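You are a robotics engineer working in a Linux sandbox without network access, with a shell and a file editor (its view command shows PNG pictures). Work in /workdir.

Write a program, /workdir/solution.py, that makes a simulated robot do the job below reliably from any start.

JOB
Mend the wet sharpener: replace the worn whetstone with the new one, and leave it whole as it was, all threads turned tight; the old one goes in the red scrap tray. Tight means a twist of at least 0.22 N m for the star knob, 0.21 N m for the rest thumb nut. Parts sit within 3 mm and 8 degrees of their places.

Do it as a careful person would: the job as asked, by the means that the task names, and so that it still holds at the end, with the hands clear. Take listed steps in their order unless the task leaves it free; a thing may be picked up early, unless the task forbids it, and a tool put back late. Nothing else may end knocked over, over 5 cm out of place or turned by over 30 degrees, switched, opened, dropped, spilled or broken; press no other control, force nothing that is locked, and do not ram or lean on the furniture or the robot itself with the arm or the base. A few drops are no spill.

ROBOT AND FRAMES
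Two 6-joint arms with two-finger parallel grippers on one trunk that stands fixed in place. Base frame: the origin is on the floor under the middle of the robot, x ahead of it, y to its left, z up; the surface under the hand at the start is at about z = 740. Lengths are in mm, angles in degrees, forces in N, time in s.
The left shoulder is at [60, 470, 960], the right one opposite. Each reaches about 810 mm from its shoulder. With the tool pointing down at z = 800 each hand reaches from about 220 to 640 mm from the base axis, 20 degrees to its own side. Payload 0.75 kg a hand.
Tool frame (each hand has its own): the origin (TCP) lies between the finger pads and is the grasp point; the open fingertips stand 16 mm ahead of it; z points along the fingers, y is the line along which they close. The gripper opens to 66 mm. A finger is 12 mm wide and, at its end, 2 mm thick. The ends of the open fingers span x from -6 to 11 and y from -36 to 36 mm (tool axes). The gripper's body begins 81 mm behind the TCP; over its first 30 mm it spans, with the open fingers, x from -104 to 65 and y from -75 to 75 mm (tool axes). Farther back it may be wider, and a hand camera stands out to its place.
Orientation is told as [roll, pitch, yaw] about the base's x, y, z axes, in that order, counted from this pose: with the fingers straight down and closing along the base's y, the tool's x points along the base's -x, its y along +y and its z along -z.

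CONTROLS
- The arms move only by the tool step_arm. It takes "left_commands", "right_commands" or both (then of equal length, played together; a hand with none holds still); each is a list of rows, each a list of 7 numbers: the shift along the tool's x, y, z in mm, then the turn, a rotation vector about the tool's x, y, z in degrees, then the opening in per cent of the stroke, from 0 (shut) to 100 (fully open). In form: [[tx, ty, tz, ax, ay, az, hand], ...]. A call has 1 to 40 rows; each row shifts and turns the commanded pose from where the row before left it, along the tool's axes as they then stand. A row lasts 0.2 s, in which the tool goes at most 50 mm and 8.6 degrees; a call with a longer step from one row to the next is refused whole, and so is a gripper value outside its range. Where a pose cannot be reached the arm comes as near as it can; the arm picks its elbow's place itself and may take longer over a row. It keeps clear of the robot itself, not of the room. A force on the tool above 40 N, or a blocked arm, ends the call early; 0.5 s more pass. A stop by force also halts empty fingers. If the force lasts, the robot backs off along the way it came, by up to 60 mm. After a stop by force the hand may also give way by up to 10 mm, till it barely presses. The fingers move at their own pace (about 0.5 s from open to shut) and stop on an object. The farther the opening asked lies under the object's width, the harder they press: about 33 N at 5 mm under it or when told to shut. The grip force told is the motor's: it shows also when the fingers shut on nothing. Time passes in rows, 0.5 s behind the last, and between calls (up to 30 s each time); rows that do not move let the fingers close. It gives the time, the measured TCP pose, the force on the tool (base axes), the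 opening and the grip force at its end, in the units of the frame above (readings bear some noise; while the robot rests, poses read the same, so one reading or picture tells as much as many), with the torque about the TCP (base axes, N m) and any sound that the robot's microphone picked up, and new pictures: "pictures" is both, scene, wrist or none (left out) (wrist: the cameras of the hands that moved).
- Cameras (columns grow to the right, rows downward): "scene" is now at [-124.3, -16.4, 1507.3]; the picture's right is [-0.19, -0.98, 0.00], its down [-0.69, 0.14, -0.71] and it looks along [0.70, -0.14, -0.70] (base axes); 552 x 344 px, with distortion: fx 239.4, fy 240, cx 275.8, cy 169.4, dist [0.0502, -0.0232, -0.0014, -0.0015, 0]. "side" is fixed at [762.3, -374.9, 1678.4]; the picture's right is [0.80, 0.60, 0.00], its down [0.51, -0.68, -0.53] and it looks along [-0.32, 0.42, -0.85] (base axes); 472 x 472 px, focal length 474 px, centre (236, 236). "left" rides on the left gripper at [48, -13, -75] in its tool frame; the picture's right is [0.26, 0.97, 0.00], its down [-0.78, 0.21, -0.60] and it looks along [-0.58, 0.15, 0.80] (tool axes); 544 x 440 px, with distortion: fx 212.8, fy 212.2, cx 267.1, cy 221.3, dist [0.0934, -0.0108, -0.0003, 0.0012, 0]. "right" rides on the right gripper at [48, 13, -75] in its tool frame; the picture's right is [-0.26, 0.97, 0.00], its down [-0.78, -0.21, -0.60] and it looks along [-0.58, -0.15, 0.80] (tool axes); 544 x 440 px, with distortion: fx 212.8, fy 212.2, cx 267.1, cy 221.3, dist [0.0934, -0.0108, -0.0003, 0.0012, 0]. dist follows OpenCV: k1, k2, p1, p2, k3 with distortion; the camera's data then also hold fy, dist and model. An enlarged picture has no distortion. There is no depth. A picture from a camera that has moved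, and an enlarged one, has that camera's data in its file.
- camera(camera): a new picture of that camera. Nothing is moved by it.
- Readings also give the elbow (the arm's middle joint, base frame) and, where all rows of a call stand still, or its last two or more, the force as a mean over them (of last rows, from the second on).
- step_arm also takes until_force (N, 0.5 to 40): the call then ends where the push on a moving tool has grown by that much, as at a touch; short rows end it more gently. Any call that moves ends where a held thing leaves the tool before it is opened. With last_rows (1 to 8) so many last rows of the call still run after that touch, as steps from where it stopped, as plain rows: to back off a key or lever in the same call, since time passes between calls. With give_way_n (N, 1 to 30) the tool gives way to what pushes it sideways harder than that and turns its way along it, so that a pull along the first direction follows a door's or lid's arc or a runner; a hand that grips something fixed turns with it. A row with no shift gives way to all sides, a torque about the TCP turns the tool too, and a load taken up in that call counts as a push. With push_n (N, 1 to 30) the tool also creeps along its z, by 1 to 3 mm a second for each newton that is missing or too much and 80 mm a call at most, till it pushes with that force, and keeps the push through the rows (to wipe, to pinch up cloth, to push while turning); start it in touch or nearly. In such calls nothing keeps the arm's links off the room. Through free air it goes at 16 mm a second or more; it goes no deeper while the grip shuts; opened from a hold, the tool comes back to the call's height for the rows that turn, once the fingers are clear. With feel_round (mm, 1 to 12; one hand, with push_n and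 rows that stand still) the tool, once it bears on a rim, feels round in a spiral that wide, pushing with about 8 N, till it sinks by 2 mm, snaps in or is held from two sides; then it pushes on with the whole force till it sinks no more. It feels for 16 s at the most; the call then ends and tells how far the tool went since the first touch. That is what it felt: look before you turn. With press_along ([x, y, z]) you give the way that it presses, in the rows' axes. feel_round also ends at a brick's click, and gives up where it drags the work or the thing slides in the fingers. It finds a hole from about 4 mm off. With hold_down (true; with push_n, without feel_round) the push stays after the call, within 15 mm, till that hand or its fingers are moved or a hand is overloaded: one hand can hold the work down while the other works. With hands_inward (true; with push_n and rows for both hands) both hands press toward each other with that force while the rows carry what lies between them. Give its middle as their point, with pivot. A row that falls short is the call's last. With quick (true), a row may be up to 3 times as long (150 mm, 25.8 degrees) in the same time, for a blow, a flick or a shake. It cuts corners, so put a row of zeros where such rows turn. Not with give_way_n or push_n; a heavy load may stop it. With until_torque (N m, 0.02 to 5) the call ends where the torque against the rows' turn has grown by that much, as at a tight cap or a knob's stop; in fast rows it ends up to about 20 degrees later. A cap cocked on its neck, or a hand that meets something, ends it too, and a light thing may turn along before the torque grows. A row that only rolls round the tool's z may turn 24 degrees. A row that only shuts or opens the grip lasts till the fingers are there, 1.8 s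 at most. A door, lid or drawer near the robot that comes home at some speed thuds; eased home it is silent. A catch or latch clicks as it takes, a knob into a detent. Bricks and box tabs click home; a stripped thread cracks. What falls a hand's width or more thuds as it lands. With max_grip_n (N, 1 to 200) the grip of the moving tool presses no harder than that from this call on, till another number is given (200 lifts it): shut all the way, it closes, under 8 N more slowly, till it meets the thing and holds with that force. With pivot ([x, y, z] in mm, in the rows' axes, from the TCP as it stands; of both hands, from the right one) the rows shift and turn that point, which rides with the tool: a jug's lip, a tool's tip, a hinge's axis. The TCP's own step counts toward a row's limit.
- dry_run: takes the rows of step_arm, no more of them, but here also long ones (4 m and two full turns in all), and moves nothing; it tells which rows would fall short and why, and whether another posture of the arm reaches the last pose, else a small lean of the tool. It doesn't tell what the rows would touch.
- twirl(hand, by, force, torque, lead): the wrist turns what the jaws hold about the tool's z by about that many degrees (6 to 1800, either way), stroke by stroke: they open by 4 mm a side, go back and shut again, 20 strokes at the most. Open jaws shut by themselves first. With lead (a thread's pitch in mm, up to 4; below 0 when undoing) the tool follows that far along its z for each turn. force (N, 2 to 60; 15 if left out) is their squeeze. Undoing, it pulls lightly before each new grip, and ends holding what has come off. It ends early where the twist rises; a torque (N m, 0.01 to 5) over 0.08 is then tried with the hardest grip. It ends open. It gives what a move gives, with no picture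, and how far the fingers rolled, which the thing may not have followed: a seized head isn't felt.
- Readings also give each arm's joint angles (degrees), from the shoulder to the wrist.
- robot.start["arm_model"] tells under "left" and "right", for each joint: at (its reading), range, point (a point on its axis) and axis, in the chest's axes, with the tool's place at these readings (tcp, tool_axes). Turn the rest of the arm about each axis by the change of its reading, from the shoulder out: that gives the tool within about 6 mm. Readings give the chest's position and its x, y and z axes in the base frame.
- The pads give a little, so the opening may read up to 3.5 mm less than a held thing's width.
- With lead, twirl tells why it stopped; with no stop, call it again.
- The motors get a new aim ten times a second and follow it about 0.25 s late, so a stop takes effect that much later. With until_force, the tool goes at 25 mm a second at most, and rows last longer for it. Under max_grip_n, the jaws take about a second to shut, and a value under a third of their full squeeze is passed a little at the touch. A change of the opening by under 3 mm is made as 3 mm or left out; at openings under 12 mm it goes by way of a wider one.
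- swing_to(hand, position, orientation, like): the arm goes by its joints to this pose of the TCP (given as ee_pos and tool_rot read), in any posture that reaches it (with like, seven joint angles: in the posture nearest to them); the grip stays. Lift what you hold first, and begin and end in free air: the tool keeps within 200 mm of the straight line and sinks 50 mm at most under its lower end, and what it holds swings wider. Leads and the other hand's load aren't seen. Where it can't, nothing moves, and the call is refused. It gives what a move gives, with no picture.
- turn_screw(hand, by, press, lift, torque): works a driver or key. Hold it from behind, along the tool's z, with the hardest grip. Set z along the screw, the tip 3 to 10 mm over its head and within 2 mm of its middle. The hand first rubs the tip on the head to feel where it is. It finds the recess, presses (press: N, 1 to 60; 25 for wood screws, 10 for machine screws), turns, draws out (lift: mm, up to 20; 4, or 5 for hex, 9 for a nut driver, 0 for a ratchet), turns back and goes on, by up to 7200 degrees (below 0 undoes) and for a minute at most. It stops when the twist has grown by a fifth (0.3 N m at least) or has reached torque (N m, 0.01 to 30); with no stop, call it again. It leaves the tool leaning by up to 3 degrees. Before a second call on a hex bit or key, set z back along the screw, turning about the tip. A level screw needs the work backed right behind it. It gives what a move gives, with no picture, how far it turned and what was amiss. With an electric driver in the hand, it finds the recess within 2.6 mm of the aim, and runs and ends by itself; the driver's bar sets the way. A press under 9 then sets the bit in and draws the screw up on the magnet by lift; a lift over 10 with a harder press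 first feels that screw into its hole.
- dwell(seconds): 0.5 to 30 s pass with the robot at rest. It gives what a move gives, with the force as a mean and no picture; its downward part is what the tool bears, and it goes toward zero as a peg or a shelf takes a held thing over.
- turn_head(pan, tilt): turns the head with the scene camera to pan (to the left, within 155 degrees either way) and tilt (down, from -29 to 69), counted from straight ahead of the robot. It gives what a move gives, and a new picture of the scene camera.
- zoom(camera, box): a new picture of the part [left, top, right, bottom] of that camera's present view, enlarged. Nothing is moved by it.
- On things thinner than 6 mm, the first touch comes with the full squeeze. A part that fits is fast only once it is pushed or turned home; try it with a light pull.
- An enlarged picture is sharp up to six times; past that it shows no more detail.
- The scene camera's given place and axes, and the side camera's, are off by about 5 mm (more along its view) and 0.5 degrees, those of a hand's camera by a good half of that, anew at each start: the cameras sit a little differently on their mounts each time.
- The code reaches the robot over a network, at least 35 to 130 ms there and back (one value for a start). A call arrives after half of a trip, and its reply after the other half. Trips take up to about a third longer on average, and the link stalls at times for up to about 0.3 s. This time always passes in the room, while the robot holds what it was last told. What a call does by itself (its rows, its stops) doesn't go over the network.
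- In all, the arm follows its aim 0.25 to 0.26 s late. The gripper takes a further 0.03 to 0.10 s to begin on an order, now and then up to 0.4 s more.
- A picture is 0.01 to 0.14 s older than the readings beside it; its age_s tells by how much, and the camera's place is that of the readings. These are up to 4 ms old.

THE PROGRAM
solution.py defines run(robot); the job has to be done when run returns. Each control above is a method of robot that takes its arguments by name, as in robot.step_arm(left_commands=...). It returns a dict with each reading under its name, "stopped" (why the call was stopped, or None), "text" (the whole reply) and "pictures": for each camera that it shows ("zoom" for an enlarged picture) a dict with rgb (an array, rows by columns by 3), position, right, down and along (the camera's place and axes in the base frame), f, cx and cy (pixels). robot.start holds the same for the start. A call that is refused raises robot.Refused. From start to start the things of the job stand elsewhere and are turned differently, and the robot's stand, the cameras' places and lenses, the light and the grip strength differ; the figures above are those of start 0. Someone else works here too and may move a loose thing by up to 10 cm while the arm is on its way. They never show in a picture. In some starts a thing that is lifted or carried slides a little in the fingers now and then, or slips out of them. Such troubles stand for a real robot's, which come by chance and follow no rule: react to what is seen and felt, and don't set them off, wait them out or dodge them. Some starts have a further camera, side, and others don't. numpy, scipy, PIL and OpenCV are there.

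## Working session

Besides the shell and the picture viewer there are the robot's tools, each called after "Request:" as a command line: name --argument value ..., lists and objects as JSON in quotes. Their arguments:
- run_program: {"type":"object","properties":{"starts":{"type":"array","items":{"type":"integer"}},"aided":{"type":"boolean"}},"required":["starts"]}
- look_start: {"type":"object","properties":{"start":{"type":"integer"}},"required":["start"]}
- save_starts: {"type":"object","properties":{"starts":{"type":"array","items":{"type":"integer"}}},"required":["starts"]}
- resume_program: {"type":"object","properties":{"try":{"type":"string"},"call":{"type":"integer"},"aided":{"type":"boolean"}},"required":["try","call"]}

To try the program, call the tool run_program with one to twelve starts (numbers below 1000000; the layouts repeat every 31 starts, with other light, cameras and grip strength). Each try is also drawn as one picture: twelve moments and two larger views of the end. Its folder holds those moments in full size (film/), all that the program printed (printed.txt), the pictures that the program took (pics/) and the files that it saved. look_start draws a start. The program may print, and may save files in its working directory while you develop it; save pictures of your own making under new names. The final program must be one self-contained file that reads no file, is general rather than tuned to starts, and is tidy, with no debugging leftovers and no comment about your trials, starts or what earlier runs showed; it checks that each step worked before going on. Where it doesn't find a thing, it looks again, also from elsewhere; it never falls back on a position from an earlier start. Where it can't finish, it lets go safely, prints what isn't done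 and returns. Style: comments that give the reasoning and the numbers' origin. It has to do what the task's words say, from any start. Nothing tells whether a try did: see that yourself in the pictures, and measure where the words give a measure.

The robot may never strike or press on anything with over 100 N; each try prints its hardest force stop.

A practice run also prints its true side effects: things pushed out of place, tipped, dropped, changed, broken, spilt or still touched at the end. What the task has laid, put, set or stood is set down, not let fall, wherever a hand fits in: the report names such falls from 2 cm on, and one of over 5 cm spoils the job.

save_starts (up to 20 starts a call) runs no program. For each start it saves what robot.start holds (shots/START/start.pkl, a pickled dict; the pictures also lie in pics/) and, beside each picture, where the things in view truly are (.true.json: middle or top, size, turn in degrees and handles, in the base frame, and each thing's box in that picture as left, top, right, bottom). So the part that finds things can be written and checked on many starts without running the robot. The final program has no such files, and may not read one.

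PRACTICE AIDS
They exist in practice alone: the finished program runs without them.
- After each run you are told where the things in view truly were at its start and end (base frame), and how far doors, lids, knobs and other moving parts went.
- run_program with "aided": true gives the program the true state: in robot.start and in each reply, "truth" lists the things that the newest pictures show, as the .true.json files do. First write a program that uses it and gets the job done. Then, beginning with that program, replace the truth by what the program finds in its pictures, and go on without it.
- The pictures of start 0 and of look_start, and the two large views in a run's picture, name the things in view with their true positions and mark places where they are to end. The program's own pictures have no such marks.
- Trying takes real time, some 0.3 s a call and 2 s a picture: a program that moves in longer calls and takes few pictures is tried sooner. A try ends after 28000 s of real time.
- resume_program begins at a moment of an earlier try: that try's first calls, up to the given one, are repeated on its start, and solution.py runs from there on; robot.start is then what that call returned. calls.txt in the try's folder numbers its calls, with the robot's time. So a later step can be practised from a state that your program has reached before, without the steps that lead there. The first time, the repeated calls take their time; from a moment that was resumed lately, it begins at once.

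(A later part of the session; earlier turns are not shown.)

Request:
run_program --starts '[32,33,36,37,41,43,44,45,47,49,51,52]' --aided true

```text
start 32: the program ran to its end; ended at 725 s after 413 calls; force stops 0; side effects: none; picture: runs/030_start32/film.png
truly, at the start (base frame, mm): new whetstone middle [550.0, 175.0, 774.0], turned -90.0 degrees; stone flange middle [465.0, -100.0, 864.0], turned -90.0 degrees; tool rest middle [418.0, -100.0, 874.0], turned -90.0 degrees; drip feeder middle [557.0, -100.0, 891.0], turned -90.0 degrees; star knob middle [465.0, -100.0, 881.0], turned -90.0 degrees; rest thumb nut middle [418.0, -5.0, 881.0], turned -90.0 degrees; rest thumb nut middle [418.0, -195.0, 881.0], turned -90.0 degrees; worn whetstone middle [465.0, -100.0, 847.0], turned -90.0 degrees; red scrap tray top [535.0, -375.0, 756.0], turned 90.0 degrees; wet sharpener middle [490.0, -100.0, 820.0], turned -90.0 degrees; sharpener board middle [495.0, -100.0, 752.0], turned -90.0 degrees; red scrap tray middle [535.0, -375.0, 763.0], turned -90.0 degrees
truly, at the end (base frame, mm): new whetstone middle [422.0, 98.0, 762.0], turned -60.0 degrees; stone flange middle [371.0, -285.0, 759.0], turned -121.0 degrees; tool rest middle [416.0, -375.0, 761.0], turned -90.0 degrees; drip feeder middle [374.0, -437.0, 788.0], turned -179.0 degrees; star knob middle [565.0, -180.0, 837.0], turned 0.0 degrees; rest thumb nut middle [373.0, -372.0, 760.0], turned 120.0 degrees; rest thumb nut middle [384.0, -332.0, 760.0], turned -16.0 degrees; worn whetstone middle [536.0, -372.0, 766.0], turned -31.0 degrees; red scrap tray top [535.0, -375.0, 756.0], turned 90.0 degrees; green boot sock middle [525.0, 558.0, 743.0], its own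 corners (two of the hem, then the upper outer ends) [[353.0, 603.0, 746.0], [526.0, 472.0, 741.0], [713.0, 566.0, 742.0], [674.0, 636.0, 745.0]], the middle of its top edge [512.0, 570.0, 742.0], 100% lying open; red scrap tray middle [535.0, -375.0, 763.0], turned -90.0 degrees; green boot sock middle [525.0, 686.0, 743.0], its own corners (two of the hem, then the upper outer ends) [[353.0, 731.0, 746.0], [526.0, 600.0, 741.0], [713.0, 694.0, 742.0], [674.0, 764.0, 745.0]], the middle of its top edge [512.0, 698.0, 742.0], 100% lying open
218 Trying to take off the right thumb nut: stopped in row 7 (right hand): the held thing left the tool; the commanded pose is now the measured one.
412 Giving up: neither hand can bring the new stone to its place. Not done: fit the new stone; fit the stone flange; fit and tighten the star knob; fit the tool rest; fit and tighten the right thumb nut; fit and tighten the left thumb nut; fit the drip feeder.
413 END t 724.8 wall 1168 cpu 38

start 33: the program ran to its end; ended at 1474 s after 959 calls; force stops 0; side effects: none; picture: runs/030_start33/film.png
truly, at the start (base frame, mm): new whetstone middle [500.0, 275.0, 774.0], turned -90.0 degrees; stone flange middle [415.0, 0.0, 864.0], turned -90.0 degrees; tool rest middle [368.0, 0.0, 874.0], turned -90.0 degrees; drip feeder middle [507.0, 0.0, 891.0], turned -90.0 degrees; star knob middle [415.0, 0.0, 881.0], turned -90.0 degrees; rest thumb nut middle [368.0, 95.0, 881.0], turned -90.0 degrees; rest thumb nut middle [368.0, -95.0, 881.0], turned -90.0 degrees; worn whetstone middle [415.0, 0.0, 847.0], turned -90.0 degrees; red scrap tray top [485.0, -275.0, 756.0], turned 90.0 degrees; wet sharpener middle [440.0, 0.0, 820.0], turned -90.0 degrees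; sharpener board middle [445.0, 0.0, 752.0], turned -90.0 degrees; red scrap tray middle [485.0, -275.0, 763.0], turned -90.0 degrees
truly, at the end (base frame, mm): new whetstone middle [415.0, -1.0, 847.0], turned -32.0 degrees; stone flange middle [415.0, 0.0, 864.0], turned -94.0 degrees; tool rest middle [368.0, 0.0, 874.0], turned -90.0 degrees; drip feeder middle [507.0, -1.0, 891.0], turned -90.0 degrees; star knob middle [415.0, 0.0, 881.0], turned -110.0 degrees; rest thumb nut middle [368.0, 95.0, 881.0], turned -47.0 degrees; rest thumb nut middle [368.0, -95.0, 881.0], turned -108.0 degrees; worn whetstone middle [489.0, -276.0, 766.0], turned -29.0 degrees; red scrap tray top [485.0, -275.0, 756.0], turned 90.0 degrees; green boot sock middle [475.0, 658.0, 743.0], its own corners (two of the hem, then the upper outer ends) [[303.0, 703.0, 746.0], [476.0, 572.0, 741.0], [663.0, 666.0, 742.0], [624.0, 736.0, 745.0]], the middle of its top edge [462.0, 670.0, 742.0], 100% lying open; green boot sock middle [475.0, 786.0, 743.0], its own corners (two of the hem, then the upper outer ends) [[303.0, 831.0, 746.0], [476.0, 700.0, 741.0], [663.0, 794.0, 742.0], [624.0, 864.0, 745.0]], the middle of its top edge [462.0, 798.0, 742.0], 100% lying open; red scrap tray middle [485.0, -275.0, 763.0], turned -90.0 degrees
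741 Trying to fit and tighten the right thumb nut: it is not tight on its seat.
959 END t 1474.2 wall 2422 cpu 45

start 36: the program ran to its end; ended at 1415 s after 861 calls; force stops 0; side effects: none; picture: runs/030_start36/film.png
truly, at the start (base frame, mm): new whetstone middle [550.0, 125.0, 774.0], turned -90.0 degrees; stone flange middle [465.0, -150.0, 864.0], turned -90.0 degrees; tool rest middle [418.0, -150.0, 874.0], turned -90.0 degrees; drip feeder middle [557.0, -150.0, 891.0], turned -90.0 degrees; star knob middle [465.0, -150.0, 881.0], turned -90.0 degrees; rest thumb nut middle [418.0, -55.0, 881.0], turned -90.0 degrees; rest thumb nut middle [418.0, -245.0, 881.0], turned -90.0 degrees; worn whetstone middle [465.0, -150.0, 847.0], turned -90.0 degrees; red scrap tray top [535.0, -425.0, 756.0], turned 90.0 degrees; wet sharpener middle [490.0, -150.0, 820.0], turned -90.0 degrees; sharpener board middle [495.0, -150.0, 752.0], turned -90.0 degrees
truly, at the end (base frame, mm): new whetstone middle [466.0, -150.0, 847.0], turned -105.0 degrees; stone flange middle [465.0, -150.0, 864.0], turned -106.0 degrees; tool rest middle [418.0, -150.0, 874.0], turned -90.0 degrees; drip feeder middle [557.0, -150.0, 891.0], turned -90.0 degrees; star knob middle [465.0, -150.0, 881.0], turned -50.0 degrees; rest thumb nut middle [418.0, -55.0, 881.0], turned -48.0 degrees; rest thumb nut middle [418.0, -245.0, 881.0], turned -78.0 degrees; worn whetstone middle [534.0, -423.0, 766.0], turned -14.0 degrees; red scrap tray top [535.0, -425.0, 756.0], turned 90.0 degrees; green boot sock middle [525.0, 508.0, 743.0], its own corners (two of the hem, then the upper outer ends) [[353.0, 553.0, 746.0], [526.0, 422.0, 741.0],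 [713.0, 516.0, 742.0], [674.0, 586.0, 745.0]], the middle of its top edge [512.0, 520.0, 742.0], 100% lying open; red scrap tray middle [535.0, -425.0, 763.0], turned -90.0 degrees; green boot sock middle [525.0, 636.0, 743.0], its own corners (two of the hem, then the upper outer ends) [[353.0, 681.0, 746.0], [526.0, 550.0, 741.0], [713.0, 644.0, 742.0], [674.0, 714.0, 745.0]], the middle of its top edge [512.0, 648.0, 742.0], 100% lying open
465 Trying to fit the stone flange: stopped in row 9 (right hand): the held thing left the tool; the commanded pose is now the measured one.
861 END t 1415.4 wall 2338 cpu 38

start 37: the program ran to its end; ended at 2326 s after 1786 calls; force stops 0; side effects: none; picture: runs/030_start37/film.png
truly, at the start (base frame, mm): new whetstone middle [550.0, 175.0, 774.0], turned -90.0 degrees; stone flange middle [465.0, -100.0, 864.0], turned -90.0 degrees; tool rest middle [418.0, -100.0, 874.0], turned -90.0 degrees; drip feeder middle [557.0, -100.0, 891.0], turned -90.0 degrees; star knob middle [465.0, -100.0, 881.0], turned -90.0 degrees; rest thumb nut middle [418.0, -5.0, 881.0], turned -90.0 degrees; rest thumb nut middle [418.0, -195.0, 881.0], turned -90.0 degrees; worn whetstone middle [465.0, -100.0, 847.0], turned -90.0 degrees; red scrap tray top [535.0, -375.0, 756.0], turned 90.0 degrees; wet sharpener middle [490.0, -100.0, 820.0], turned -90.0 degrees; sharpener board middle [495.0, -100.0, 752.0], turned -90.0 degrees; red scrap tray middle [535.0, -375.0, 763.0], turned -90.0 degrees
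truly, at the end (base frame, mm): new whetstone middle [463.0, -102.0, 847.0], turned -45.0 degrees; stone flange middle [463.0, -102.0, 864.0], turned -90.0 degrees; tool rest middle [416.0, -104.0, 874.0], turned -89.0 degrees; drip feeder middle [374.0, -435.0, 788.0], turned -180.0 degrees; star knob middle [463.0, -102.0, 881.0], turned -106.0 degrees; rest thumb nut middle [369.0, -370.0, 760.0], turned 14.0 degrees; rest thumb nut middle [418.0, -198.0, 881.0], turned -125.0 degrees; worn whetstone middle [535.0, -371.0, 766.0], turned -30.0 degrees; red scrap tray top [535.0, -374.0, 756.0], turned 90.0 degrees; green boot sock middle [525.0, 558.0, 743.0], its own corners (two of the hem, then the upper outer ends) [[353.0, 603.0, 746.0], [526.0, 472.0, 741.0], [713.0, 566.0, 742.0], [674.0, 636.0, 745.0]], the middle of its top edge [512.0, 570.0, 742.0], 100% lying open; red scrap tray middle [535.0, -374.0, 763.0], turned -90.0 degrees; green boot sock middle [525.0, 686.0, 743.0], its own corners (two of the hem, then the upper outer ends) [[353.0, 731.0, 746.0], [526.0, 600.0, 741.0], [713.0, 694.0, 742.0], [674.0, 764.0, 745.0]], the middle of its top edge [512.0, 698.0, 742.0], 100% lying open
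720 Trying to fit and tighten the right thumb nut: it is not tight on its seat.
743 Trying to fit and tighten the right thumb nut: it is not tight on its seat.
943 Trying to fit and tighten the left thumb nut: it does not go down into its place.
1127 Trying to fit and tighten the left thumb nut: it does not go down into its place.
1325 Trying to fit and tighten the left thumb nut: it does not go down into its place.
1488 Trying to fit and tighten the left thumb nut: it does not go down into its place.
1633 Trying to fit and tighten the left thumb nut: it does not go down into its place.
1774 Trying to fit and tighten the left thumb nut: it does not go down into its place.
1774 Giving up: no attempt worked. Not done: fit and tighten the left thumb nut; fit the drip feeder.
1786 END t 2326.3 wall 5173 cpu 58

start 41: the program ran to its end; ended at 1502 s after 933 calls; force stops 0; side effects: none; picture: runs/030_start41/film.png
truly, at the start (base frame, mm): new whetstone middle [500.0, 125.0, 774.0], turned -90.0 degrees; stone flange middle [415.0, -150.0, 864.0], turned -90.0 degrees; tool rest middle [368.0, -150.0, 874.0], turned -90.0 degrees; drip feeder middle [507.0, -150.0, 891.0], turned -90.0 degrees; star knob middle [415.0, -150.0, 881.0], turned -90.0 degrees; rest thumb nut middle [368.0, -55.0, 881.0], turned -90.0 degrees; rest thumb nut middle [368.0, -245.0, 881.0], turned -90.0 degrees; worn whetstone middle [415.0, -150.0, 847.0], turned -90.0 degrees; red scrap tray top [485.0, -425.0, 756.0], turned 90.0 degrees; wet sharpener middle [440.0, -150.0, 820.0], turned -90.0 degrees; red scrap tray middle [485.0, -425.0, 763.0], turned -90.0 degrees; sharpener board middle [445.0, -150.0, 752.0], turned -90.0 degrees
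truly, at the end (base frame, mm): new whetstone middle [414.0, -150.0, 847.0], turned -56.0 degrees; stone flange middle [415.0, -150.0, 864.0], turned -91.0 degrees; tool rest middle [369.0, -149.0, 874.0], turned -90.0 degrees; drip feeder middle [506.0, -151.0, 891.0], turned -90.0 degrees; star knob middle [415.0, -150.0, 881.0], turned -125.0 degrees; rest thumb nut middle [368.0, -55.0, 881.0], turned -98.0 degrees; rest thumb nut middle [368.0, -245.0, 881.0], turned -129.0 degrees; worn whetstone middle [484.0, -423.0, 766.0], turned -28.0 degrees; red scrap tray top [485.0, -425.0, 756.0], turned 90.0 degrees; green boot sock middle [475.0, 508.0, 743.0], its own corners (two of the hem, then the upper outer ends) [[303.0, 553.0, 746.0], [476.0, 422.0, 741.0], [663.0, 516.0, 742.0], [624.0, 586.0, 745.0]], the middle of its top edge [462.0, 520.0, 742.0], 100% lying open; red scrap tray middle [485.0, -425.0, 763.0], turned -90.0 degrees; green boot sock middle [475.0, 636.0, 743.0], its own corners (two of the hem, then the upper outer ends) [[303.0, 681.0, 746.0], [476.0, 550.0, 741.0], [663.0, 644.0, 742.0], [624.0, 714.0, 745.0]], the middle of its top edge [462.0, 648.0, 742.0], 100% lying open
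742 Trying to fit and tighten the right thumb nut: it is not tight on its seat.
768 Trying to fit and tighten the right thumb nut: it is not tight on its seat.
933 END t 1501.8 wall 2521 cpu 39

start 43: the program ran to its end; ended at 1460 s after 844 calls; force stops 0; side effects: none; picture: runs/030_start43/film.png
truly, at the start (base frame, mm): new whetstone middle [450.0, 225.0, 774.0], turned -90.0 degrees; stone flange middle [365.0, -50.0, 864.0], turned -90.0 degrees; tool rest middle [318.0, -50.0, 874.0], turned -90.0 degrees; drip feeder middle [457.0, -50.0, 891.0], turned -90.0 degrees; star knob middle [365.0, -50.0, 881.0], turned -90.0 degrees; rest thumb nut middle [318.0, 45.0, 881.0], turned -90.0 degrees; rest thumb nut middle [318.0, -145.0, 881.0], turned -90.0 degrees; worn whetstone middle [365.0, -50.0, 847.0], turned -90.0 degrees; red scrap tray top [435.0, -325.0, 756.0], turned 90.0 degrees; wet sharpener middle [390.0, -50.0, 820.0], turned -90.0 degrees; sharpener board middle [395.0, -50.0, 752.0], turned -90.0 degrees; red scrap tray middle [435.0, -325.0, 763.0], turned -90.0 degrees; sharpener leaflet middle [696.0, -13.0, 873.0], turned -89.0 degrees
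truly, at the end (base frame, mm): new whetstone middle [365.0, -50.0, 847.0], turned -31.0 degrees; stone flange middle [365.0, -50.0, 864.0], turned -91.0 degrees; tool rest middle [318.0, -50.0, 874.0], turned -90.0 degrees; drip feeder middle [457.0, -50.0, 891.0], turned -90.0 degrees; star knob middle [365.0, -50.0, 881.0], turned -107.0 degrees; rest thumb nut middle [318.0, 45.0, 881.0], turned -70.0 degrees; rest thumb nut middle [318.0, -145.0, 881.0], turned -99.0 degrees; worn whetstone middle [433.0, -325.0, 766.0], turned -29.0 degrees; red scrap tray top [435.0, -325.0, 756.0], turned 90.0 degrees; green boot sock middle [425.0, 608.0, 743.0], its own corners (two of the hem, then the upper outer ends) [[253.0, 653.0, 746.0], [426.0, 522.0, 741.0], [613.0, 616.0, 742.0], [574.0, 686.0, 745.0]], the middle of its top edge [412.0, 620.0, 742.0], 100% lying open; green boot sock middle [425.0, 736.0, 743.0], its own corners (two of the hem, then the upper outer ends) [[253.0, 781.0, 746.0], [426.0, 650.0, 741.0], [613.0, 744.0, 742.0], [574.0, 814.0, 745.0]], the middle of its top edge [412.0, 748.0, 742.0], 100% lying open; red scrap tray middle [435.0, -325.0, 763.0], turned -90.0 degrees
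686 Trying to fit and tighten the right thumb nut: it is not tight on its seat.
844 END t 1459.9 wall 2394 cpu 42

start 44: the program ran to its end; ended at 1558 s after 979 calls; force stops 0; side effects: none; picture: runs/030_start44/film.png
truly, at the start (base frame, mm): new whetstone middle [500.0, 275.0, 774.0], turned -90.0 degrees; stone flange middle [415.0, 0.0, 864.0], turned -90.0 degrees; tool rest middle [368.0, 0.0, 874.0], turned -90.0 degrees; drip feeder middle [507.0, 0.0, 891.0], turned -90.0 degrees; star knob middle [415.0, 0.0, 881.0], turned -90.0 degrees; rest thumb nut middle [368.0, 95.0, 881.0], turned -90.0 degrees; rest thumb nut middle [368.0, -95.0, 881.0], turned -90.0 degrees; worn whetstone middle [415.0, 0.0, 847.0], turned -90.0 degrees; red scrap tray top [485.0, -275.0, 756.0], turned 90.0 degrees; wet sharpener middle [440.0, 0.0, 820.0], turned -90.0 degrees; sharpener board middle [445.0, 0.0, 752.0], turned -90.0 degrees; red scrap tray middle [485.0, -275.0, 763.0], turned -90.0 degrees
truly, at the end (base frame, mm): new whetstone middle [416.0, 0.0, 847.0], turned -33.0 degrees; stone flange middle [415.0, 0.0, 864.0], turned -89.0 degrees; tool rest middle [369.0, 1.0, 874.0], turned -90.0 degrees; drip feeder middle [508.0, 1.0, 891.0], turned -90.0 degrees; star knob middle [415.0, 0.0, 881.0], turned -55.0 degrees; rest thumb nut middle [368.0, 95.0, 881.0], turned -44.0 degrees; rest thumb nut middle [368.0, -95.0, 881.0], turned -59.0 degrees; worn whetstone middle [488.0, -275.0, 766.0], turned -42.0 degrees; red scrap tray top [485.0, -275.0, 756.0], turned 90.0 degrees; green boot sock middle [475.0, 658.0, 743.0], its own corners (two of the hem, then the upper outer ends) [[303.0, 703.0, 746.0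], [476.0, 572.0, 741.0], [663.0, 666.0, 742.0], [624.0, 736.0, 745.0]], the middle of its top edge [462.0, 670.0, 742.0], 100% lying open; green boot sock middle [475.0, 786.0, 743.0], its own corners (two of the hem, then the upper outer ends) [[303.0, 831.0, 746.0], [476.0, 700.0, 741.0], [663.0, 794.0, 742.0], [624.0, 864.0, 745.0]], the middle of its top edge [462.0, 798.0, 742.0], 100% lying open
801 Trying to fit and tighten the right thumb nut: it is not tight on its seat.
979 END t 1558.3 wall 2600 cpu 69

start 45: the program ran to its end; ended at 1484 s after 926 calls; force stops 0; side effects: none; picture: runs/030_start45/film.png
truly, at the start (base frame, mm): new whetstone middle [550.0, 225.0, 774.0], turned -90.0 degrees; stone flange middle [465.0, -50.0, 864.0], turned -90.0 degrees; tool rest middle [418.0, -50.0, 874.0], turned -90.0 degrees; drip feeder middle [557.0, -50.0, 891.0], turned -90.0 degrees; star knob middle [465.0, -50.0, 881.0], turned -90.0 degrees; rest thumb nut middle [418.0, 45.0, 881.0], turned -90.0 degrees; rest thumb nut middle [418.0, -145.0, 881.0], turned -90.0 degrees; worn whetstone middle [465.0, -50.0, 847.0], turned -90.0 degrees; red scrap tray top [535.0, -325.0, 756.0], turned 90.0 degrees; wet sharpener middle [490.0, -50.0, 820.0], turned -90.0 degrees; sharpener board middle [495.0, -50.0, 752.0], turned -90.0 degrees; red scrap tray middle [535.0, -325.0, 763.0], turned -90.0 degrees
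truly, at the end (base frame, mm): new whetstone middle [465.0, -50.0, 847.0], turned -44.0 degrees; stone flange middle [466.0, -50.0, 864.0], turned -90.0 degrees; tool rest middle [418.0, -50.0, 874.0], turned -90.0 degrees; drip feeder middle [558.0, -50.0, 891.0], turned -90.0 degrees; star knob middle [465.0, -50.0, 881.0], turned 91.0 degrees; rest thumb nut middle [418.0, 45.0, 881.0], turned -64.0 degrees; rest thumb nut middle [418.0, -145.0, 881.0], turned -66.0 degrees; worn whetstone middle [535.0, -326.0, 766.0], turned -29.0 degrees; red scrap tray top [535.0, -325.0, 756.0], turned 90.0 degrees; green boot sock middle [525.0, 608.0, 743.0], its own corners (two of the hem, then the upper outer ends) [[353.0, 653.0, 746.0], [526.0, 522.0, 741.0], [713.0, 616.0, 742.0], [674.0, 686.0, 745.0]], the middle of its top edge [512.0, 620.0, 742.0], 100% lying open; red scrap tray middle [535.0, -325.0, 763.0], turned -90.0 degrees
51 Trying to take off the drip feeder: stopped in row 10 (right hand): the held thing left the tool; the commanded pose is now the measured one.
347 Trying to take off the star knob: stopped in row 11 (right hand): the arm was blocked (hand on something outside); the commanded pose is now the measured one.
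926 END t 1483.8 wall 2341 cpu 39

start 47: the program ran to its end; ended at 1369 s after 842 calls; force stops 0; side effects: none; picture: runs/030_start47/film.png
truly, at the start (base frame, mm): new whetstone middle [450.0, 325.0, 774.0], turned -90.0 degrees; stone flange middle [365.0, 50.0, 864.0], turned -90.0 degrees; tool rest middle [318.0, 50.0, 874.0], turned -90.0 degrees; drip feeder middle [457.0, 50.0, 891.0], turned -90.0 degrees; star knob middle [365.0, 50.0, 881.0], turned -90.0 degrees; rest thumb nut middle [318.0, 145.0, 881.0], turned -90.0 degrees; rest thumb nut middle [318.0, -45.0, 881.0], turned -90.0 degrees; worn whetstone middle [365.0, 50.0, 847.0], turned -90.0 degrees; red scrap tray top [435.0, -225.0, 756.0], turned 90.0 degrees; wet sharpener middle [390.0, 50.0, 820.0], turned -90.0 degrees; sharpener board middle [395.0, 50.0, 752.0], turned -90.0 degrees; red scrap tray middle [435.0, -225.0, 763.0], turned -90.0 degrees; sharpener leaflet middle [670.0, 27.0, 873.0], turned -93.0 degrees
truly, at the end (base frame, mm): new whetstone middle [364.0, 50.0, 847.0], turned -32.0 degrees; stone flange middle [365.0, 50.0, 864.0], turned -90.0 degrees; tool rest middle [318.0, 51.0, 874.0], turned -90.0 degrees; drip feeder middle [457.0, 50.0, 891.0], turned -90.0 degrees; star knob middle [365.0, 50.0, 881.0], turned -122.0 degrees; rest thumb nut middle [318.0, 145.0, 881.0], turned -107.0 degrees; rest thumb nut middle [318.0, -45.0, 881.0], turned -49.0 degrees; worn whetstone middle [438.0, -227.0, 766.0], turned -44.0 degrees; red scrap tray top [435.0, -225.0, 756.0], turned 90.0 degrees; green boot sock middle [425.0, 708.0, 743.0], its own corners (two of the hem, then the upper outer ends) [[253.0, 753.0,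 746.0], [426.0, 622.0, 741.0], [613.0, 716.0, 742.0], [574.0, 786.0, 745.0]], the middle of its top edge [412.0, 720.0, 742.0], 100% lying open
842 END t 1368.6 wall 2330 cpu 35

start 49: the program ran to its end; ended at 1423 s after 859 calls; force stops 0; side effects: none; picture: runs/030_start49/film.png
truly, at the start (base frame, mm): new whetstone middle [500.0, 375.0, 774.0], turned -90.0 degrees; stone flange middle [415.0, 100.0, 864.0], turned -90.0 degrees; tool rest middle [368.0, 100.0, 874.0], turned -90.0 degrees; drip feeder middle [507.0, 100.0, 891.0], turned -90.0 degrees; star knob middle [415.0, 100.0, 881.0], turned -90.0 degrees; rest thumb nut middle [368.0, 195.0, 881.0], turned -90.0 degrees; rest thumb nut middle [368.0, 5.0, 881.0], turned -90.0 degrees; worn whetstone middle [415.0, 100.0, 847.0], turned -90.0 degrees; red scrap tray top [485.0, -175.0, 756.0], turned 90.0 degrees; wet sharpener middle [440.0, 100.0, 820.0], turned -90.0 degrees; sharpener board middle [445.0, 100.0, 752.0], turned -90.0 degrees; red scrap tray middle [485.0, -175.0, 763.0], turned -90.0 degrees
truly, at the end (base frame, mm): new whetstone middle [415.0, 100.0, 847.0], turned -31.0 degrees; stone flange middle [415.0, 100.0, 864.0], turned -89.0 degrees; tool rest middle [368.0, 101.0, 874.0], turned -90.0 degrees; drip feeder middle [508.0, 100.0, 891.0], turned -90.0 degrees; star knob middle [415.0, 100.0, 881.0], turned -126.0 degrees; rest thumb nut middle [368.0, 195.0, 881.0], turned -43.0 degrees; rest thumb nut middle [368.0, 5.0, 881.0], turned -132.0 degrees; worn whetstone middle [488.0, -182.0, 766.0], turned -30.0 degrees; red scrap tray top [485.0, -175.0, 756.0], turned 90.0 degrees; green boot sock middle [475.0, 758.0,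 743.0], its own corners (two of the hem, then the upper outer ends) [[303.0, 803.0, 746.0], [476.0, 672.0, 741.0], [663.0, 766.0, 742.0], [624.0, 836.0, 745.0]], the middle of its top edge [462.0, 770.0, 742.0], 100% lying open
563 Trying to fit and tighten the star knob: it is not tight on its seat.
859 END t 1422.8 wall 2255 cpu 34

start 51: the program ran to its end; ended at 1332 s after 803 calls; force stops 0; side effects: none; picture: runs/030_start51/film.png
truly, at the start (base frame, mm): new whetstone middle [500.0, 375.0, 774.0], turned -90.0 degrees; stone flange middle [415.0, 100.0, 864.0], turned -90.0 degrees; tool rest middle [368.0, 100.0, 874.0], turned -90.0 degrees; drip feeder middle [507.0, 100.0, 891.0], turned -90.0 degrees; star knob middle [415.0, 100.0, 881.0], turned -90.0 degrees; rest thumb nut middle [368.0, 195.0, 881.0], turned -90.0 degrees; rest thumb nut middle [368.0, 5.0, 881.0], turned -90.0 degrees; worn whetstone middle [415.0, 100.0, 847.0], turned -90.0 degrees; red scrap tray top [485.0, -175.0, 756.0], turned 90.0 degrees; wet sharpener middle [440.0, 100.0, 820.0], turned -90.0 degrees; red scrap tray middle [485.0, -175.0, 763.0], turned -90.0 degrees; sharpener board middle [445.0, 100.0, 752.0], turned -90.0 degrees
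truly, at the end (base frame, mm): new whetstone middle [415.0, 100.0, 847.0], turned -33.0 degrees; stone flange middle [415.0, 100.0, 864.0], turned -89.0 degrees; tool rest middle [368.0, 100.0, 874.0], turned -90.0 degrees; drip feeder middle [506.0, 101.0, 891.0], turned -90.0 degrees; star knob middle [415.0, 100.0, 881.0], turned -39.0 degrees; rest thumb nut middle [368.0, 195.0, 881.0], turned -47.0 degrees; rest thumb nut middle [368.0, 5.0, 881.0], turned -37.0 degrees; worn whetstone middle [486.0, -177.0, 766.0], turned -16.0 degrees; red scrap tray top [485.0, -175.0, 756.0], turned 90.0 degrees; green boot sock middle [475.0, 758.0, 743.0], its own corners (two of the hem, then the upper outer ends) [[303.0, 803.0, 746.0], [476.0, 672.0, 741.0], [663.0, 766.0, 742.0], [624.0, 837.0, 745.0]], the middle of its top edge [462.0, 770.0, 742.0], 100% lying open
803 END t 1332.4 wall 2247 cpu 34

start 52: the program ran to its end; ended at 1363 s after 837 calls; force stops 0; side effects: none; picture: runs/030_start52/film.png
truly, at the start (base frame, mm): new whetstone middle [500.0, 175.0, 774.0], turned -90.0 degrees; stone flange middle [415.0, -100.0, 864.0], turned -90.0 degrees; tool rest middle [368.0, -100.0, 874.0], turned -90.0 degrees; drip feeder middle [507.0, -100.0, 891.0], turned -90.0 degrees; star knob middle [415.0, -100.0, 881.0], turned -90.0 degrees; rest thumb nut middle [368.0, -5.0, 881.0], turned -90.0 degrees; rest thumb nut middle [368.0, -195.0, 881.0], turned -90.0 degrees; worn whetstone middle [415.0, -100.0, 847.0], turned -90.0 degrees; red scrap tray top [485.0, -375.0, 756.0], turned 90.0 degrees; wet sharpener middle [440.0, -100.0, 820.0], turned -90.0 degrees; sharpener board middle [445.0, -100.0, 752.0],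 turned -90.0 degrees; red scrap tray middle [485.0, -375.0, 763.0], turned -90.0 degrees
truly, at the end (base frame, mm): new whetstone middle [415.0, -101.0, 847.0], turned -30.0 degrees; stone flange middle [415.0, -100.0, 864.0], turned -91.0 degrees; tool rest middle [367.0, -101.0, 874.0], turned -90.0 degrees; drip feeder middle [507.0, -100.0, 891.0], turned -90.0 degrees; star knob middle [415.0, -100.0, 881.0], turned -126.0 degrees; rest thumb nut middle [368.0, -5.0, 881.0], turned -51.0 degrees; rest thumb nut middle [368.0, -195.0, 881.0], turned -48.0 degrees; worn whetstone middle [489.0, -375.0, 766.0], turned -30.0 degrees; red scrap tray top [485.0, -375.0, 756.0], turned 90.0 degrees; green boot sock middle [475.0, 558.0, 743.0], its own corners (two of the hem, then the upper outer ends) [[303.0, 603.0, 746.0], [476.0, 472.0, 741.0], [663.0, 566.0, 742.0], [624.0, 636.0, 745.0]], the middle of its top edge [462.0, 570.0, 742.0], 100% lying open; red scrap tray middle [485.0, -375.0, 763.0], turned -90.0 degrees; green boot sock middle [475.0, 686.0, 743.0], its own corners (two of the hem, then the upper outer ends) [[303.0, 731.0, 746.0], [476.0, 600.0, 741.0], [663.0, 694.0, 742.0], [624.0, 764.0, 745.0]], the middle of its top edge [462.0, 698.0, 742.0], 100% lying open
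837 END t 1363.3 wall 2230 cpu 47
```

```bash
cd /workdir && for s in 33 43 49; do echo "--- $s"; n=$(grep -n '!!!' runs/030_start$s/dbg.txt | head -1 | cut -d: -f1); sed -n "$((n-38)),$((n+32))p" runs/030_start$s/dbg.txt | grep -v "look\|travel" | cut -c1-170; done
```

```text
--- 33
 649   seen right thumb nut 0.93 54 [ -79.55 -245.01   -0.05] err [ 0.5 -0.  -0.1] yaw -0.0/1.0 tilt 0.1/0
 650   settle 1 tol 0.9 [-0.1   1.19 -4.  ] -> [-0.7   0.33  0.53  0.    0.16 -0.18]
 652   took right thumb nut 27.0 33.2 [ 2.2  -0.   20.46]
 654   slide True 4:(1.8,1.2,0.1) 7:(0.7,0.5,0.7) rot [ 0.16 -0.17 -0.06] F [0.4, 0.5, -3.2]
 656   held right thumb nut 0.8 45 [ 0.28 -0.27  0.27 -0.24  0.02  0.01]  err [-0.  -1.1 -0.6] yaw -0.1/1.0 tilt 0.5/0
 658   settle 2 tol 1.5 [  1.1    1.13 -10.38] -> [ 0.22  0.23  1.24 -0.01 -0.15  0.03]
 659   held right thumb nut 0.82 46 [-0.07 -0.01  0.04  0.05  0.04 -0.  ]  err [ 0.1 -1.1 -0.7] yaw 0.0/1.0 tilt 0.5/1
 661   settle 2 tol 0.8 [-1.13 -1.   -0.31] -> [ 0.4  -0.45  0.82 -0.06  0.05 -0.33]
 667   slide True 10:(0.3,-0.7,0.8) 7:(0.2,0.1,0.2) 4:(0.1,0.1,-2.6) 1:(0.2,0.3,-1.1) -2:(0.2,0.9,-1.2) rot [ 0.05 -0.17 -0.06] F [-0.3, -1.0, 5.5]
 671   slide True 14:(0.4,0.6,1.0) 28:(0.1,-0.2,0.4) rot [-0.16  0.04  0.02] F [-1.1, 0.2, -1.8]
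 672   seen right thumb nut 0.84 41 [-46.6  -95.53 126.68] err [ 0.4 -0.6 -1.3] yaw 0.1/1.0 tilt 0.7/0
 674   seen right thumb nut 0.92 49 [-46.59 -95.65 126.91] err [ 0.4 -0.7 -1.1] yaw 0.1/1.0 tilt 0.5/0
 675   settle 1 tol 1.5 [ 0.61  0.25 -2.48] -> [ 0.35  0.32  0.23 -0.07  0.03  0.02]
 677   slide True 13:(0.4,0.3,0.6) 2:(-0.3,-0.8,0.2) rot [-0.07  0.06 -0.09] F [0.3, 0.1, 1.5]
 717 STOPPED stopped in row 23 (right hand): the torque grew by the amount asked; the commanded pose is now the measured one
 717    roll 288 q5 22.26 twist 0.32 gap 27.0
 721    roll -6 q5 -57.28 twist 0.02 gap 44.0
 722    roll 6 q5 -52.07 twist -0.05 gap 44.0
 724    roll 2 q5 -50.32 twist -0.3 gap 27.8
 725    roll 2 q5 -48.57 twist -0.26 gap 27.5
 726    roll 2 q5 -46.26 twist -0.16 gap 27.2
 727    roll 2 q5 -44.19 twist -0.12 gap 27.0
 728    roll 2 q5 -42.35 twist -0.25 gap 27.0
 729    roll 2 q5 -40.24 twist -0.29 gap 27.0
 730    roll 2 q5 -38.79 twist -0.34 gap 27.0
 731    roll 2 q5 -36.44 twist -0.37 gap 27.0
 738   settle 4 tol 1.0 [0.89 2.05 1.18] -> [ 0.57  0.15  2.18 -0.03  0.21 -0.13]
 740   slide True 14:(1.1,0.5,0.2) 28:(1.2,0.2,-0.4) rot [ 0.21 -0.14 -0.09] F [-0.1, 0.7, -1.7]
 741   seen right thumb nut 0.88 42 [-46.46 -95.24 119.12] err [ 0.6 -0.3 -1.9] yaw 0.1/-19.0 tilt 0.6/0
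 741 !!! Trying to fit and tighten the right thumb nut: it is not tight on its seat.
 745   seen right thumb nut 0.88 42 [-46.42 -95.3  119.29] err [ 0.7 -0.4 -1.7] yaw 0.1/-19.0 tilt 0.7/0
 747   settle 2 tol 1.5 [ 1.22 -0.62 -3.88] -> [ 0.65 -1.01  0.49 -0.14 -0.07 -0.01]
 749   slide True 13:(0.2,-0.1,-0.7) 2:(0.4,0.3,-0.8) rot [ 0.04 -0.09  0.03] F [0.9, -0.3, 0.9]
 755 STOPPED stopped in row 3 (right hand): the torque grew by the amount asked; the commanded pose is now the measured one
 755    roll 288 q5 -145.79 twist 0.26 gap 27.5
 761   settle 4 tol 1.0 [-0.65  1.3  -0.1 ] -> [-0.4   0.64  0.39  0.04 -0.05  0.12]
 762    roll -6 q5 -79.78 twist 0.06 gap 43.5
 763    roll 6 q5 -74.76 twist -0.05 gap 43.5
 765    roll 2 q5 -72.85 twist -0.31 gap 27.0
 766    roll 2 q5 -71.31 twist -0.29 gap 27.0
 767    roll 2 q5 -69.67 twist -0.36 gap 27.0
 768    roll 2 q5 -67.56 twist -0.43 gap 27.0
 774   slide True 14:(0.8,-0.4,1.7) 28:(-0.2,-0.4,0.8) rot [ 0.4  -0.16  0.03] F [0.3, -0.4, -2.0]
 775   seen right thumb nut 0.82 40 [-46.49 -95.29 119.75] err [ 0.6 -0.3 -1.3] yaw 0.1/-18.0 tilt 0.5/0
 775 ===== 17 fit and tighten the left thumb nut t 1211.7 wall 1975 cpu 42
 778   seen left thumb nut 0.96 46 [-89.49 270.79   0.2 ] err [ 0.5 -0.3  0.2] yaw -0.0/60.0 tilt 0.4/0
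 779   settle 1 tol 1.5 [ 3.78 -3.   -2.47] -> [-1.49  0.08  0.02 -0.23 -0.21 -0.04]
 781   slide True 13:(1.1,-0.3,0.3) 4:(-0.6,0.6,-0.0) rot [0.18 0.11 0.01] F [0.0, -0.6, 1.2]
 782   seen left thumb nut 0.93 53 [-89.37 271.16   0.23] err [0.7 0.1 0.2] yaw -0.0/60.0 tilt 0.5/0
 785   settle 3 tol 0.9 [-0.62  0.5  -4.  ] -> [-0.21 -0.37  0.06  0.01 -0.24 -0.25]
 787   took left thumb nut 27.0 32.9 [ 2.06 -0.   21.08]
 789   slide True 4:(-0.5,0.3,0.7) 7:(-0.0,-0.3,0.1) rot [-0.06  0.03  0.14] F [0.2, 0.6, -2.4]
--- 43
 597   seen tool rest 0.9 208 [-47.24   0.36 112.31] err [-0.2  0.4  0.1] yaw -0.4/0.0 tilt 0.2/0
 597 ===== 16 fit and tighten the right thumb nut t 1042.0 wall 1681 cpu 38
 600   seen right thumb nut 0.81 42 [ -92.35 -272.16    0.33] err [-1.3 -0.1  0.3] yaw 14.7/71.0 tilt 0.3/0
 601   settle 1 tol 1.5 [ 2.11  1.58 -4.88] -> [-0.12  0.65 -0.7   0.05 -0.11  0.56]
 603   slide True 13:(0.5,1.4,0.8) 4:(-0.5,0.4,0.4) rot [ 0.06 -0.03  0.2 ] F [-0.2, -0.5, 1.7]
 604   seen right thumb nut 0.78 47 [ -92.6  -272.16    0.31] err [-1.5 -0.1  0.3] yaw 14.7/71.0 tilt 0.5/0
 605   settle 1 tol 0.9 [-1.02  0.33 -3.64] -> [-0.6   0.44  0.52  0.1  -0.05  0.47]
 607   took right thumb nut 27.2 32.9 [ 2.15 -0.   20.34]
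 609   slide True 4:(-0.7,0.0,-0.8) 7:(-0.3,-0.6,-0.4) rot [-0.14 -0.03  0.21] F [0.5, 1.7, -3.2]
 611   held right thumb nut 0.69 42 [-0.11 -0.29  0.01 -0.05  0.53 -0.01]  err [-1.1 -0.9  0.4] yaw -0.3/57.0 tilt 0.4/0
 612   settle 1 tol 1.5 [ 0.12  0.94 -7.37] -> [ 0.15  0.03  1.38 -0.05 -0.44  0.31]
 613   held right thumb nut 0.74 45 [ 0.01  0.02 -0.03 -0.05 -0.28  0.  ]  err [-0.8 -1.4  0.3] yaw -0.3/57.0 tilt 0.3/0
 614   settle 1 tol 0.8 [-0.22  1.35  0.74] -> [ 0.11  0.31  0.49 -0.04  0.05 -0.1 ]
 621   slide True 10:(0.4,0.0,0.8) 7:(0.0,-0.1,-1.0) 4:(-0.0,-0.1,-3.4) 1:(0.3,0.7,-1.1) -2:(0.5,1.5,-1.7) rot [ 0.38 -0.25  0.07] F [-2.0, -2.2, 8.1]
 625   slide True 14:(-0.9,-1.1,-2.4) 28:(-0.5,-0.5,-2.3) rot [-0.08  0.07 -0.01] F [0.3, 1.0, -2.1]
 626   seen right thumb nut 0.88 43 [-46.77 -95.77 126.27] err [ 0.2 -0.8 -1.7] yaw -0.1/58.0 tilt 0.6/0
 628   seen right thumb nut 0.92 49 [-46.86 -95.57 126.48] err [ 0.1 -0.7 -1.5] yaw -0.1/58.0 tilt 0.7/0
 629   settle 1 tol 1.5 [ 0.81  0.88 -2.76] -> [ 0.22  0.34  0.43  0.12 -0.02  0.03]
 631   slide True 13:(-0.1,0.2,-0.3) 2:(-0.0,0.5,1.4) rot [ 0.04  0.02 -0.18] F [1.1, 0.2, 1.7]
 672 STOPPED stopped in row 29 (right hand): the torque grew by the amount asked; the commanded pose is now the measured one
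 672    roll 288 q5 74.02 twist 0.24 gap 27.2
 676    roll -6 q5 -77.78 twist 0.01 gap 44.0
 677    roll 6 q5 -72.87 twist -0.04 gap 44.0
 679    roll 2 q5 -71.17 twist -0.36 gap 27.2
 685   slide True 14:(-0.3,-0.2,-0.2) 28:(-1.0,0.5,-0.2) rot [ 0.01  0.16 -0.1 ] F [-0.3, 0.3, -2.0]
 686   seen right thumb nut 0.88 44 [-46.43 -95.28 119.35] err [ 0.6 -0.3 -1.7] yaw -0.1/-7.0 tilt 0.5/0
 686 !!! Trying to fit and tighten the right thumb nut: it is not tight on its seat.
 690   seen right thumb nut 0.84 41 [-46.47 -95.37 119.52] err [ 0.6 -0.4 -1.5] yaw -0.1/-7.0 tilt 0.5/0
 691   settle 1 tol 1.5 [ 0.04  0.19 -3.42] -> [ 1.09  0.79  0.84 -0.14  0.03 -0.14]
 693   slide True 13:(0.2,-0.1,0.7) 2:(1.1,1.1,1.9) rot [ 0.32 -0.32  0.06] F [0.0, -0.5, 1.6]
 697 STOPPED stopped in row 3 (right hand): the torque grew by the amount asked; the commanded pose is now the measured one
 697    roll 288 q5 -133.98 twist 0.32 gap 27.2
 701    roll -6 q5 -68.96 twist 0.04 gap 44.0
 702    roll 6 q5 -64.37 twist -0.08 gap 44.0
 704    roll 2 q5 -62.71 twist -0.41 gap 27.6
 709   slide True 14:(0.8,-0.6,1.8) 28:(-0.1,0.3,2.6) rot [-0.16 -0.02 -0.5 ] F [-0.5, 1.2, -2.2]
 710   seen right thumb nut 0.88 46 [-46.44 -95.16 119.81] err [ 0.6 -0.2 -1.2] yaw -0.1/-9.0 tilt 0.4/0
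 710 ===== 17 fit and tighten the left thumb nut t 1231.7 wall 2028 cpu 40
 713   seen left thumb nut 0.96 47 [-92.08 272.42   0.45] err [-0.1 -0.6  0.4] yaw 0.1/54.0 tilt 0.2/0
 714   settle 1 tol 1.5 [ 0.61 -2.64 -5.91] -> [ 1.17 -0.88  0.83 -0.29 -0.25  0.44]
 716   slide True 13:(0.9,-0.6,0.1) 4:(-0.3,-0.6,-1.1) rot [ 0.1   0.17 -0.11] F [-1.7, 2.3, 1.9]
 717   seen left thumb nut 0.93 54 [-92.62 272.82   0.66] err [-0.6 -0.2  0.7] yaw 0.1/54.0 tilt 0.4/0
 722   settle 5 tol 0.9 [-1.02 -0.27 -4.85] -> [-0.35 -0.36  0.1  -0.05  0.05 -0.03]
 724   took left thumb nut 27.6 32.9 [ 1.6   0.   21.17]
 726   slide True 4:(0.6,-0.8,-0.6) 7:(0.9,-0.2,-0.4) rot [ 0.01 -0.2  -0.15] F [2.4, -1.5, -3.1]
 728   held left thumb nut 0.67 38 [-0.01  0.13  0.09 -0.06  0.21 -0.  ]  err [-0.5  0.1 -0.3] yaw 0.0/54.0 tilt 0.7/0
 729   settle 1 tol 1.5 [ 1.57 -1.23 -9.74] -> [ 0.25 -0.81 -0.35 -0.31 -0.13 -0.03]
 730   held left thumb nut 0.67 38 [ 0.03 -0.01  0.05  0.02  0.02 -0.  ]  err [-0.2 -0.3  0.3] yaw 0.0/54.0 tilt 0.3/0
--- 49
 469   seen stone flange 0.94 105 [  0.55  -0.35 104.66] err [ 0.5 -0.4 -0.3] yaw -0.1/1.0 tilt 0.5/0
 469 ===== 14 fit and tighten the star knob t 806.8 wall 1222 cpu 28
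 472   seen star knob 0.98 44 [99.64 81.32 74.92] err [0.6 0.3 0.4] yaw -144.0/234.0 tilt 0.1/0
 473   settle 1 tol 1.5 [ 0.41 -0.84 -5.47] -> [ 1.09  0.12 -0.4   0.03 -0.2   0.05]
 475   slide True 16:(0.3,-0.2,0.3) 4:(1.0,-0.3,0.8) rot [0.11 0.08 0.26] F [-0.9, 1.0, 0.6]
 476   seen star knob 0.98 57 [99.56 81.37 74.68] err [0.6 0.4 0.2] yaw -143.8/234.0 tilt 0.4/0
 477   settle 1 tol 0.9 [ 1.59 -0.43 -3.4 ] -> [-0.1   0.69 -0.95  0.18  0.05  0.41]
 479   took star knob 33.9 33.1 [ 1.2 -0.  23. ]
 481   slide True 4:(-1.0,0.5,-1.8) 7:(-0.4,-0.7,0.3) rot [-0.12  0.09 -0.01] F [-2.3, 0.7, -0.9]
 483   held star knob 0.88 51 [ 0.31  0.03  0.23 -0.03 -0.35  0.5 ]  err [ 0.1 -0.3 -1.3] yaw -18.4/0.0 tilt 0.4/2
 484   settle 1 tol 1.5 [ 0.87  0.35 -9.19] -> [-0.66 -0.43 -0.18 -0.   -0.03 -0.  ]
 485   held star knob 0.9 52 [ 0.14 -0.01  0.21 -0.02  0.39  0.3 ]  err [ 0.3 -0.2 -1.7] yaw -18.3/1.0 tilt 0.3/2
 486   settle 1 tol 0.8 [-1.26  0.2  -0.83] -> [-0.73  0.3  -0.62  0.12  0.07 -0.2 ]
 490   slide True 9:(0.6,0.3,-0.2) 5:(-0.5,0.7,-0.7) 2:(0.2,-0.2,0.7) -2:(-0.1,0.3,-0.8) rot [ 0.08 -0.   -0.  ] F [0.4, 0.8, 5.2]
 495   slide True 11:(-0.1,0.7,-0.5) 22:(-1.1,-0.1,-0.5) 33:(-0.8,0.5,-1.1) rot [ 0.08  0.04 -0.01] F [0.2, -0.4, -2.3]
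 496   seen star knob 0.95 42 [  0.16  -0.16 125.92] err [ 0.2 -0.2 -0.6] yaw -16.6/1.0 tilt 0.2/0
 498   seen star knob 0.94 44 [  0.15  -0.24 126.21] err [ 0.2 -0.3 -0.3] yaw -16.8/1.0 tilt 0.3/0
 499   settle 1 tol 1.5 [ 0.22  0.3  -4.4 ] -> [ 0.33 -0.12  1.35 -0.11 -0.07 -0.17]
 502   slide True 20:(-0.0,0.5,0.3) 11:(-0.1,0.3,0.2) 2:(-0.2,0.1,-0.5) rot [-0.14 -0.05  0.05] F [0.4, -0.2, 0.9]
 544 STOPPED stopped in row 25 (left hand): the torque grew by the amount asked; the commanded pose is now the measured one
 544    roll 288 q5 -35.26 twist 0.22 gap 32.3
 549    roll -6 q5 43.1 twist 0.02 gap 52.5
 550    roll 6 q5 37.49 twist -0.03 gap 52.5
 552    roll 2 q5 36.22 twist -0.29 gap 32.3
 553    roll 2 q5 34.22 twist -0.36 gap 32.3
 562   slide True 11:(-0.3,-0.8,-0.8) 22:(0.7,-0.2,-2.6) 33:(0.0,0.3,-1.1) rot [ 0.11 -0.1  -0.23] F [-0.2, -0.5, -2.4]
 563   seen star knob 0.56 25 [  0.47  -0.02 121.7 ] err [ 0.6 -0.   3.2] yaw -37.1/-32.0 tilt 0.5/0
 563 !!! Trying to fit and tighten the star knob: it is not tight on its seat.
 567   seen star knob 0.96 43 [  0.16  -0.01 118.17] err [ 0.2 -0.  -0.3] yaw -49.4/-32.0 tilt 0.2/0
 568   settle 1 tol 1.5 [-0.06 -0.66 -3.13] -> [-0.48  0.51 -0.27  0.16  0.26 -0.41]
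 571   slide True 20:(1.7,-0.4,0.9) 11:(2.0,-0.7,0.5) 2:(1.7,-0.6,0.9) rot [-0.   -0.24  0.03] F [0.9, -0.2, 0.9]
 577 STOPPED stopped in row 3 (left hand): the torque grew by the amount asked; the commanded pose is now the measured one
 577    roll 288 q5 155.43 twist 0.31 gap 33.8
 580    roll -6 q5 90.03 twist 0.03 gap 51.8
 581    roll 6 q5 84.63 twist -0.01 gap 51.8
 583    roll 2 q5 83.51 twist -0.36 gap 33.8
 589   slide True 11:(-1.2,1.0,-1.4) 22:(-0.3,0.2,1.5) 33:(-2.1,1.8,-2.2) rot [ 0.42  0.45 -0.75] F [2.8, -3.9, 0.1]
 590   seen star knob 1.0 44 [  0.19  -0.04 117.61] err [ 0.2 -0.  -0.9] yaw -53.7/-36.0 tilt 0.2/0
 590 ===== 15 fit the tool rest t 998.0 wall 1549 cpu 30
 593   seen tool rest 0.97 248 [-41.3  276.11   0.2 ] err [0.8 1.1 1. ] yaw 0.3/0.0 tilt 0.7/0
 594   settle 1 tol 1.5 [ 3.6  -0.9  -3.62] -> [-0.89 -1.    0.13 -0.24 -0.05  0.38]
 596   slide True 15:(0.2,-0.7,0.8) 4:(0.7,-0.8,1.4) rot [-0.32 -0.12 -0.01] F [-0.1, -0.3, 0.3]
 597   seen tool rest 0.9 253 [-41.68 276.07   0.23] err [0.3 1.1 1. ] yaw 0.3/0.0 tilt 0.2/0
 598   settle 1 tol 0.9 [ 0.87 -0.4  -2.57] -> [-0.13 -0.52  0.59 -0.18 -0.01  0.16]
 600   took tool rest 5.3 32.5 [-7.68  0.   24.9 ]
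 602   slide True 4:(-1.2,0.1,-0.2) 7:(-0.3,0.2,-0.1) rot [-0.02 -0.06 -0.24] F [2.6, -0.7, -3.3]
 604   held tool rest 0.77 121 [ 0.09 -0.03  0.13 -0.05 -0.25  0.2 ]  err [-0.2 -0.   0.2] yaw -0.0/0.0 tilt 0.2/0
 605   settle 1 tol 1.5 [-5.75  0.03 -9.49] -> [ 0.25 -0.3  -0.4   0.07 -0.13  0.2 ]
 606   held tool rest 0.85 137 [-0.08 -0.02 -0.05  0.11 -0.29  0.07]  err [-0.4 -0.8  0.3] yaw -0.2/0.0 tilt 0.5/0
 609   settle 3 tol 0.8 [-0.61  0.83 -1.55] -> [-0.15  0.4   0.06  0.21  0.01  0.12]
```

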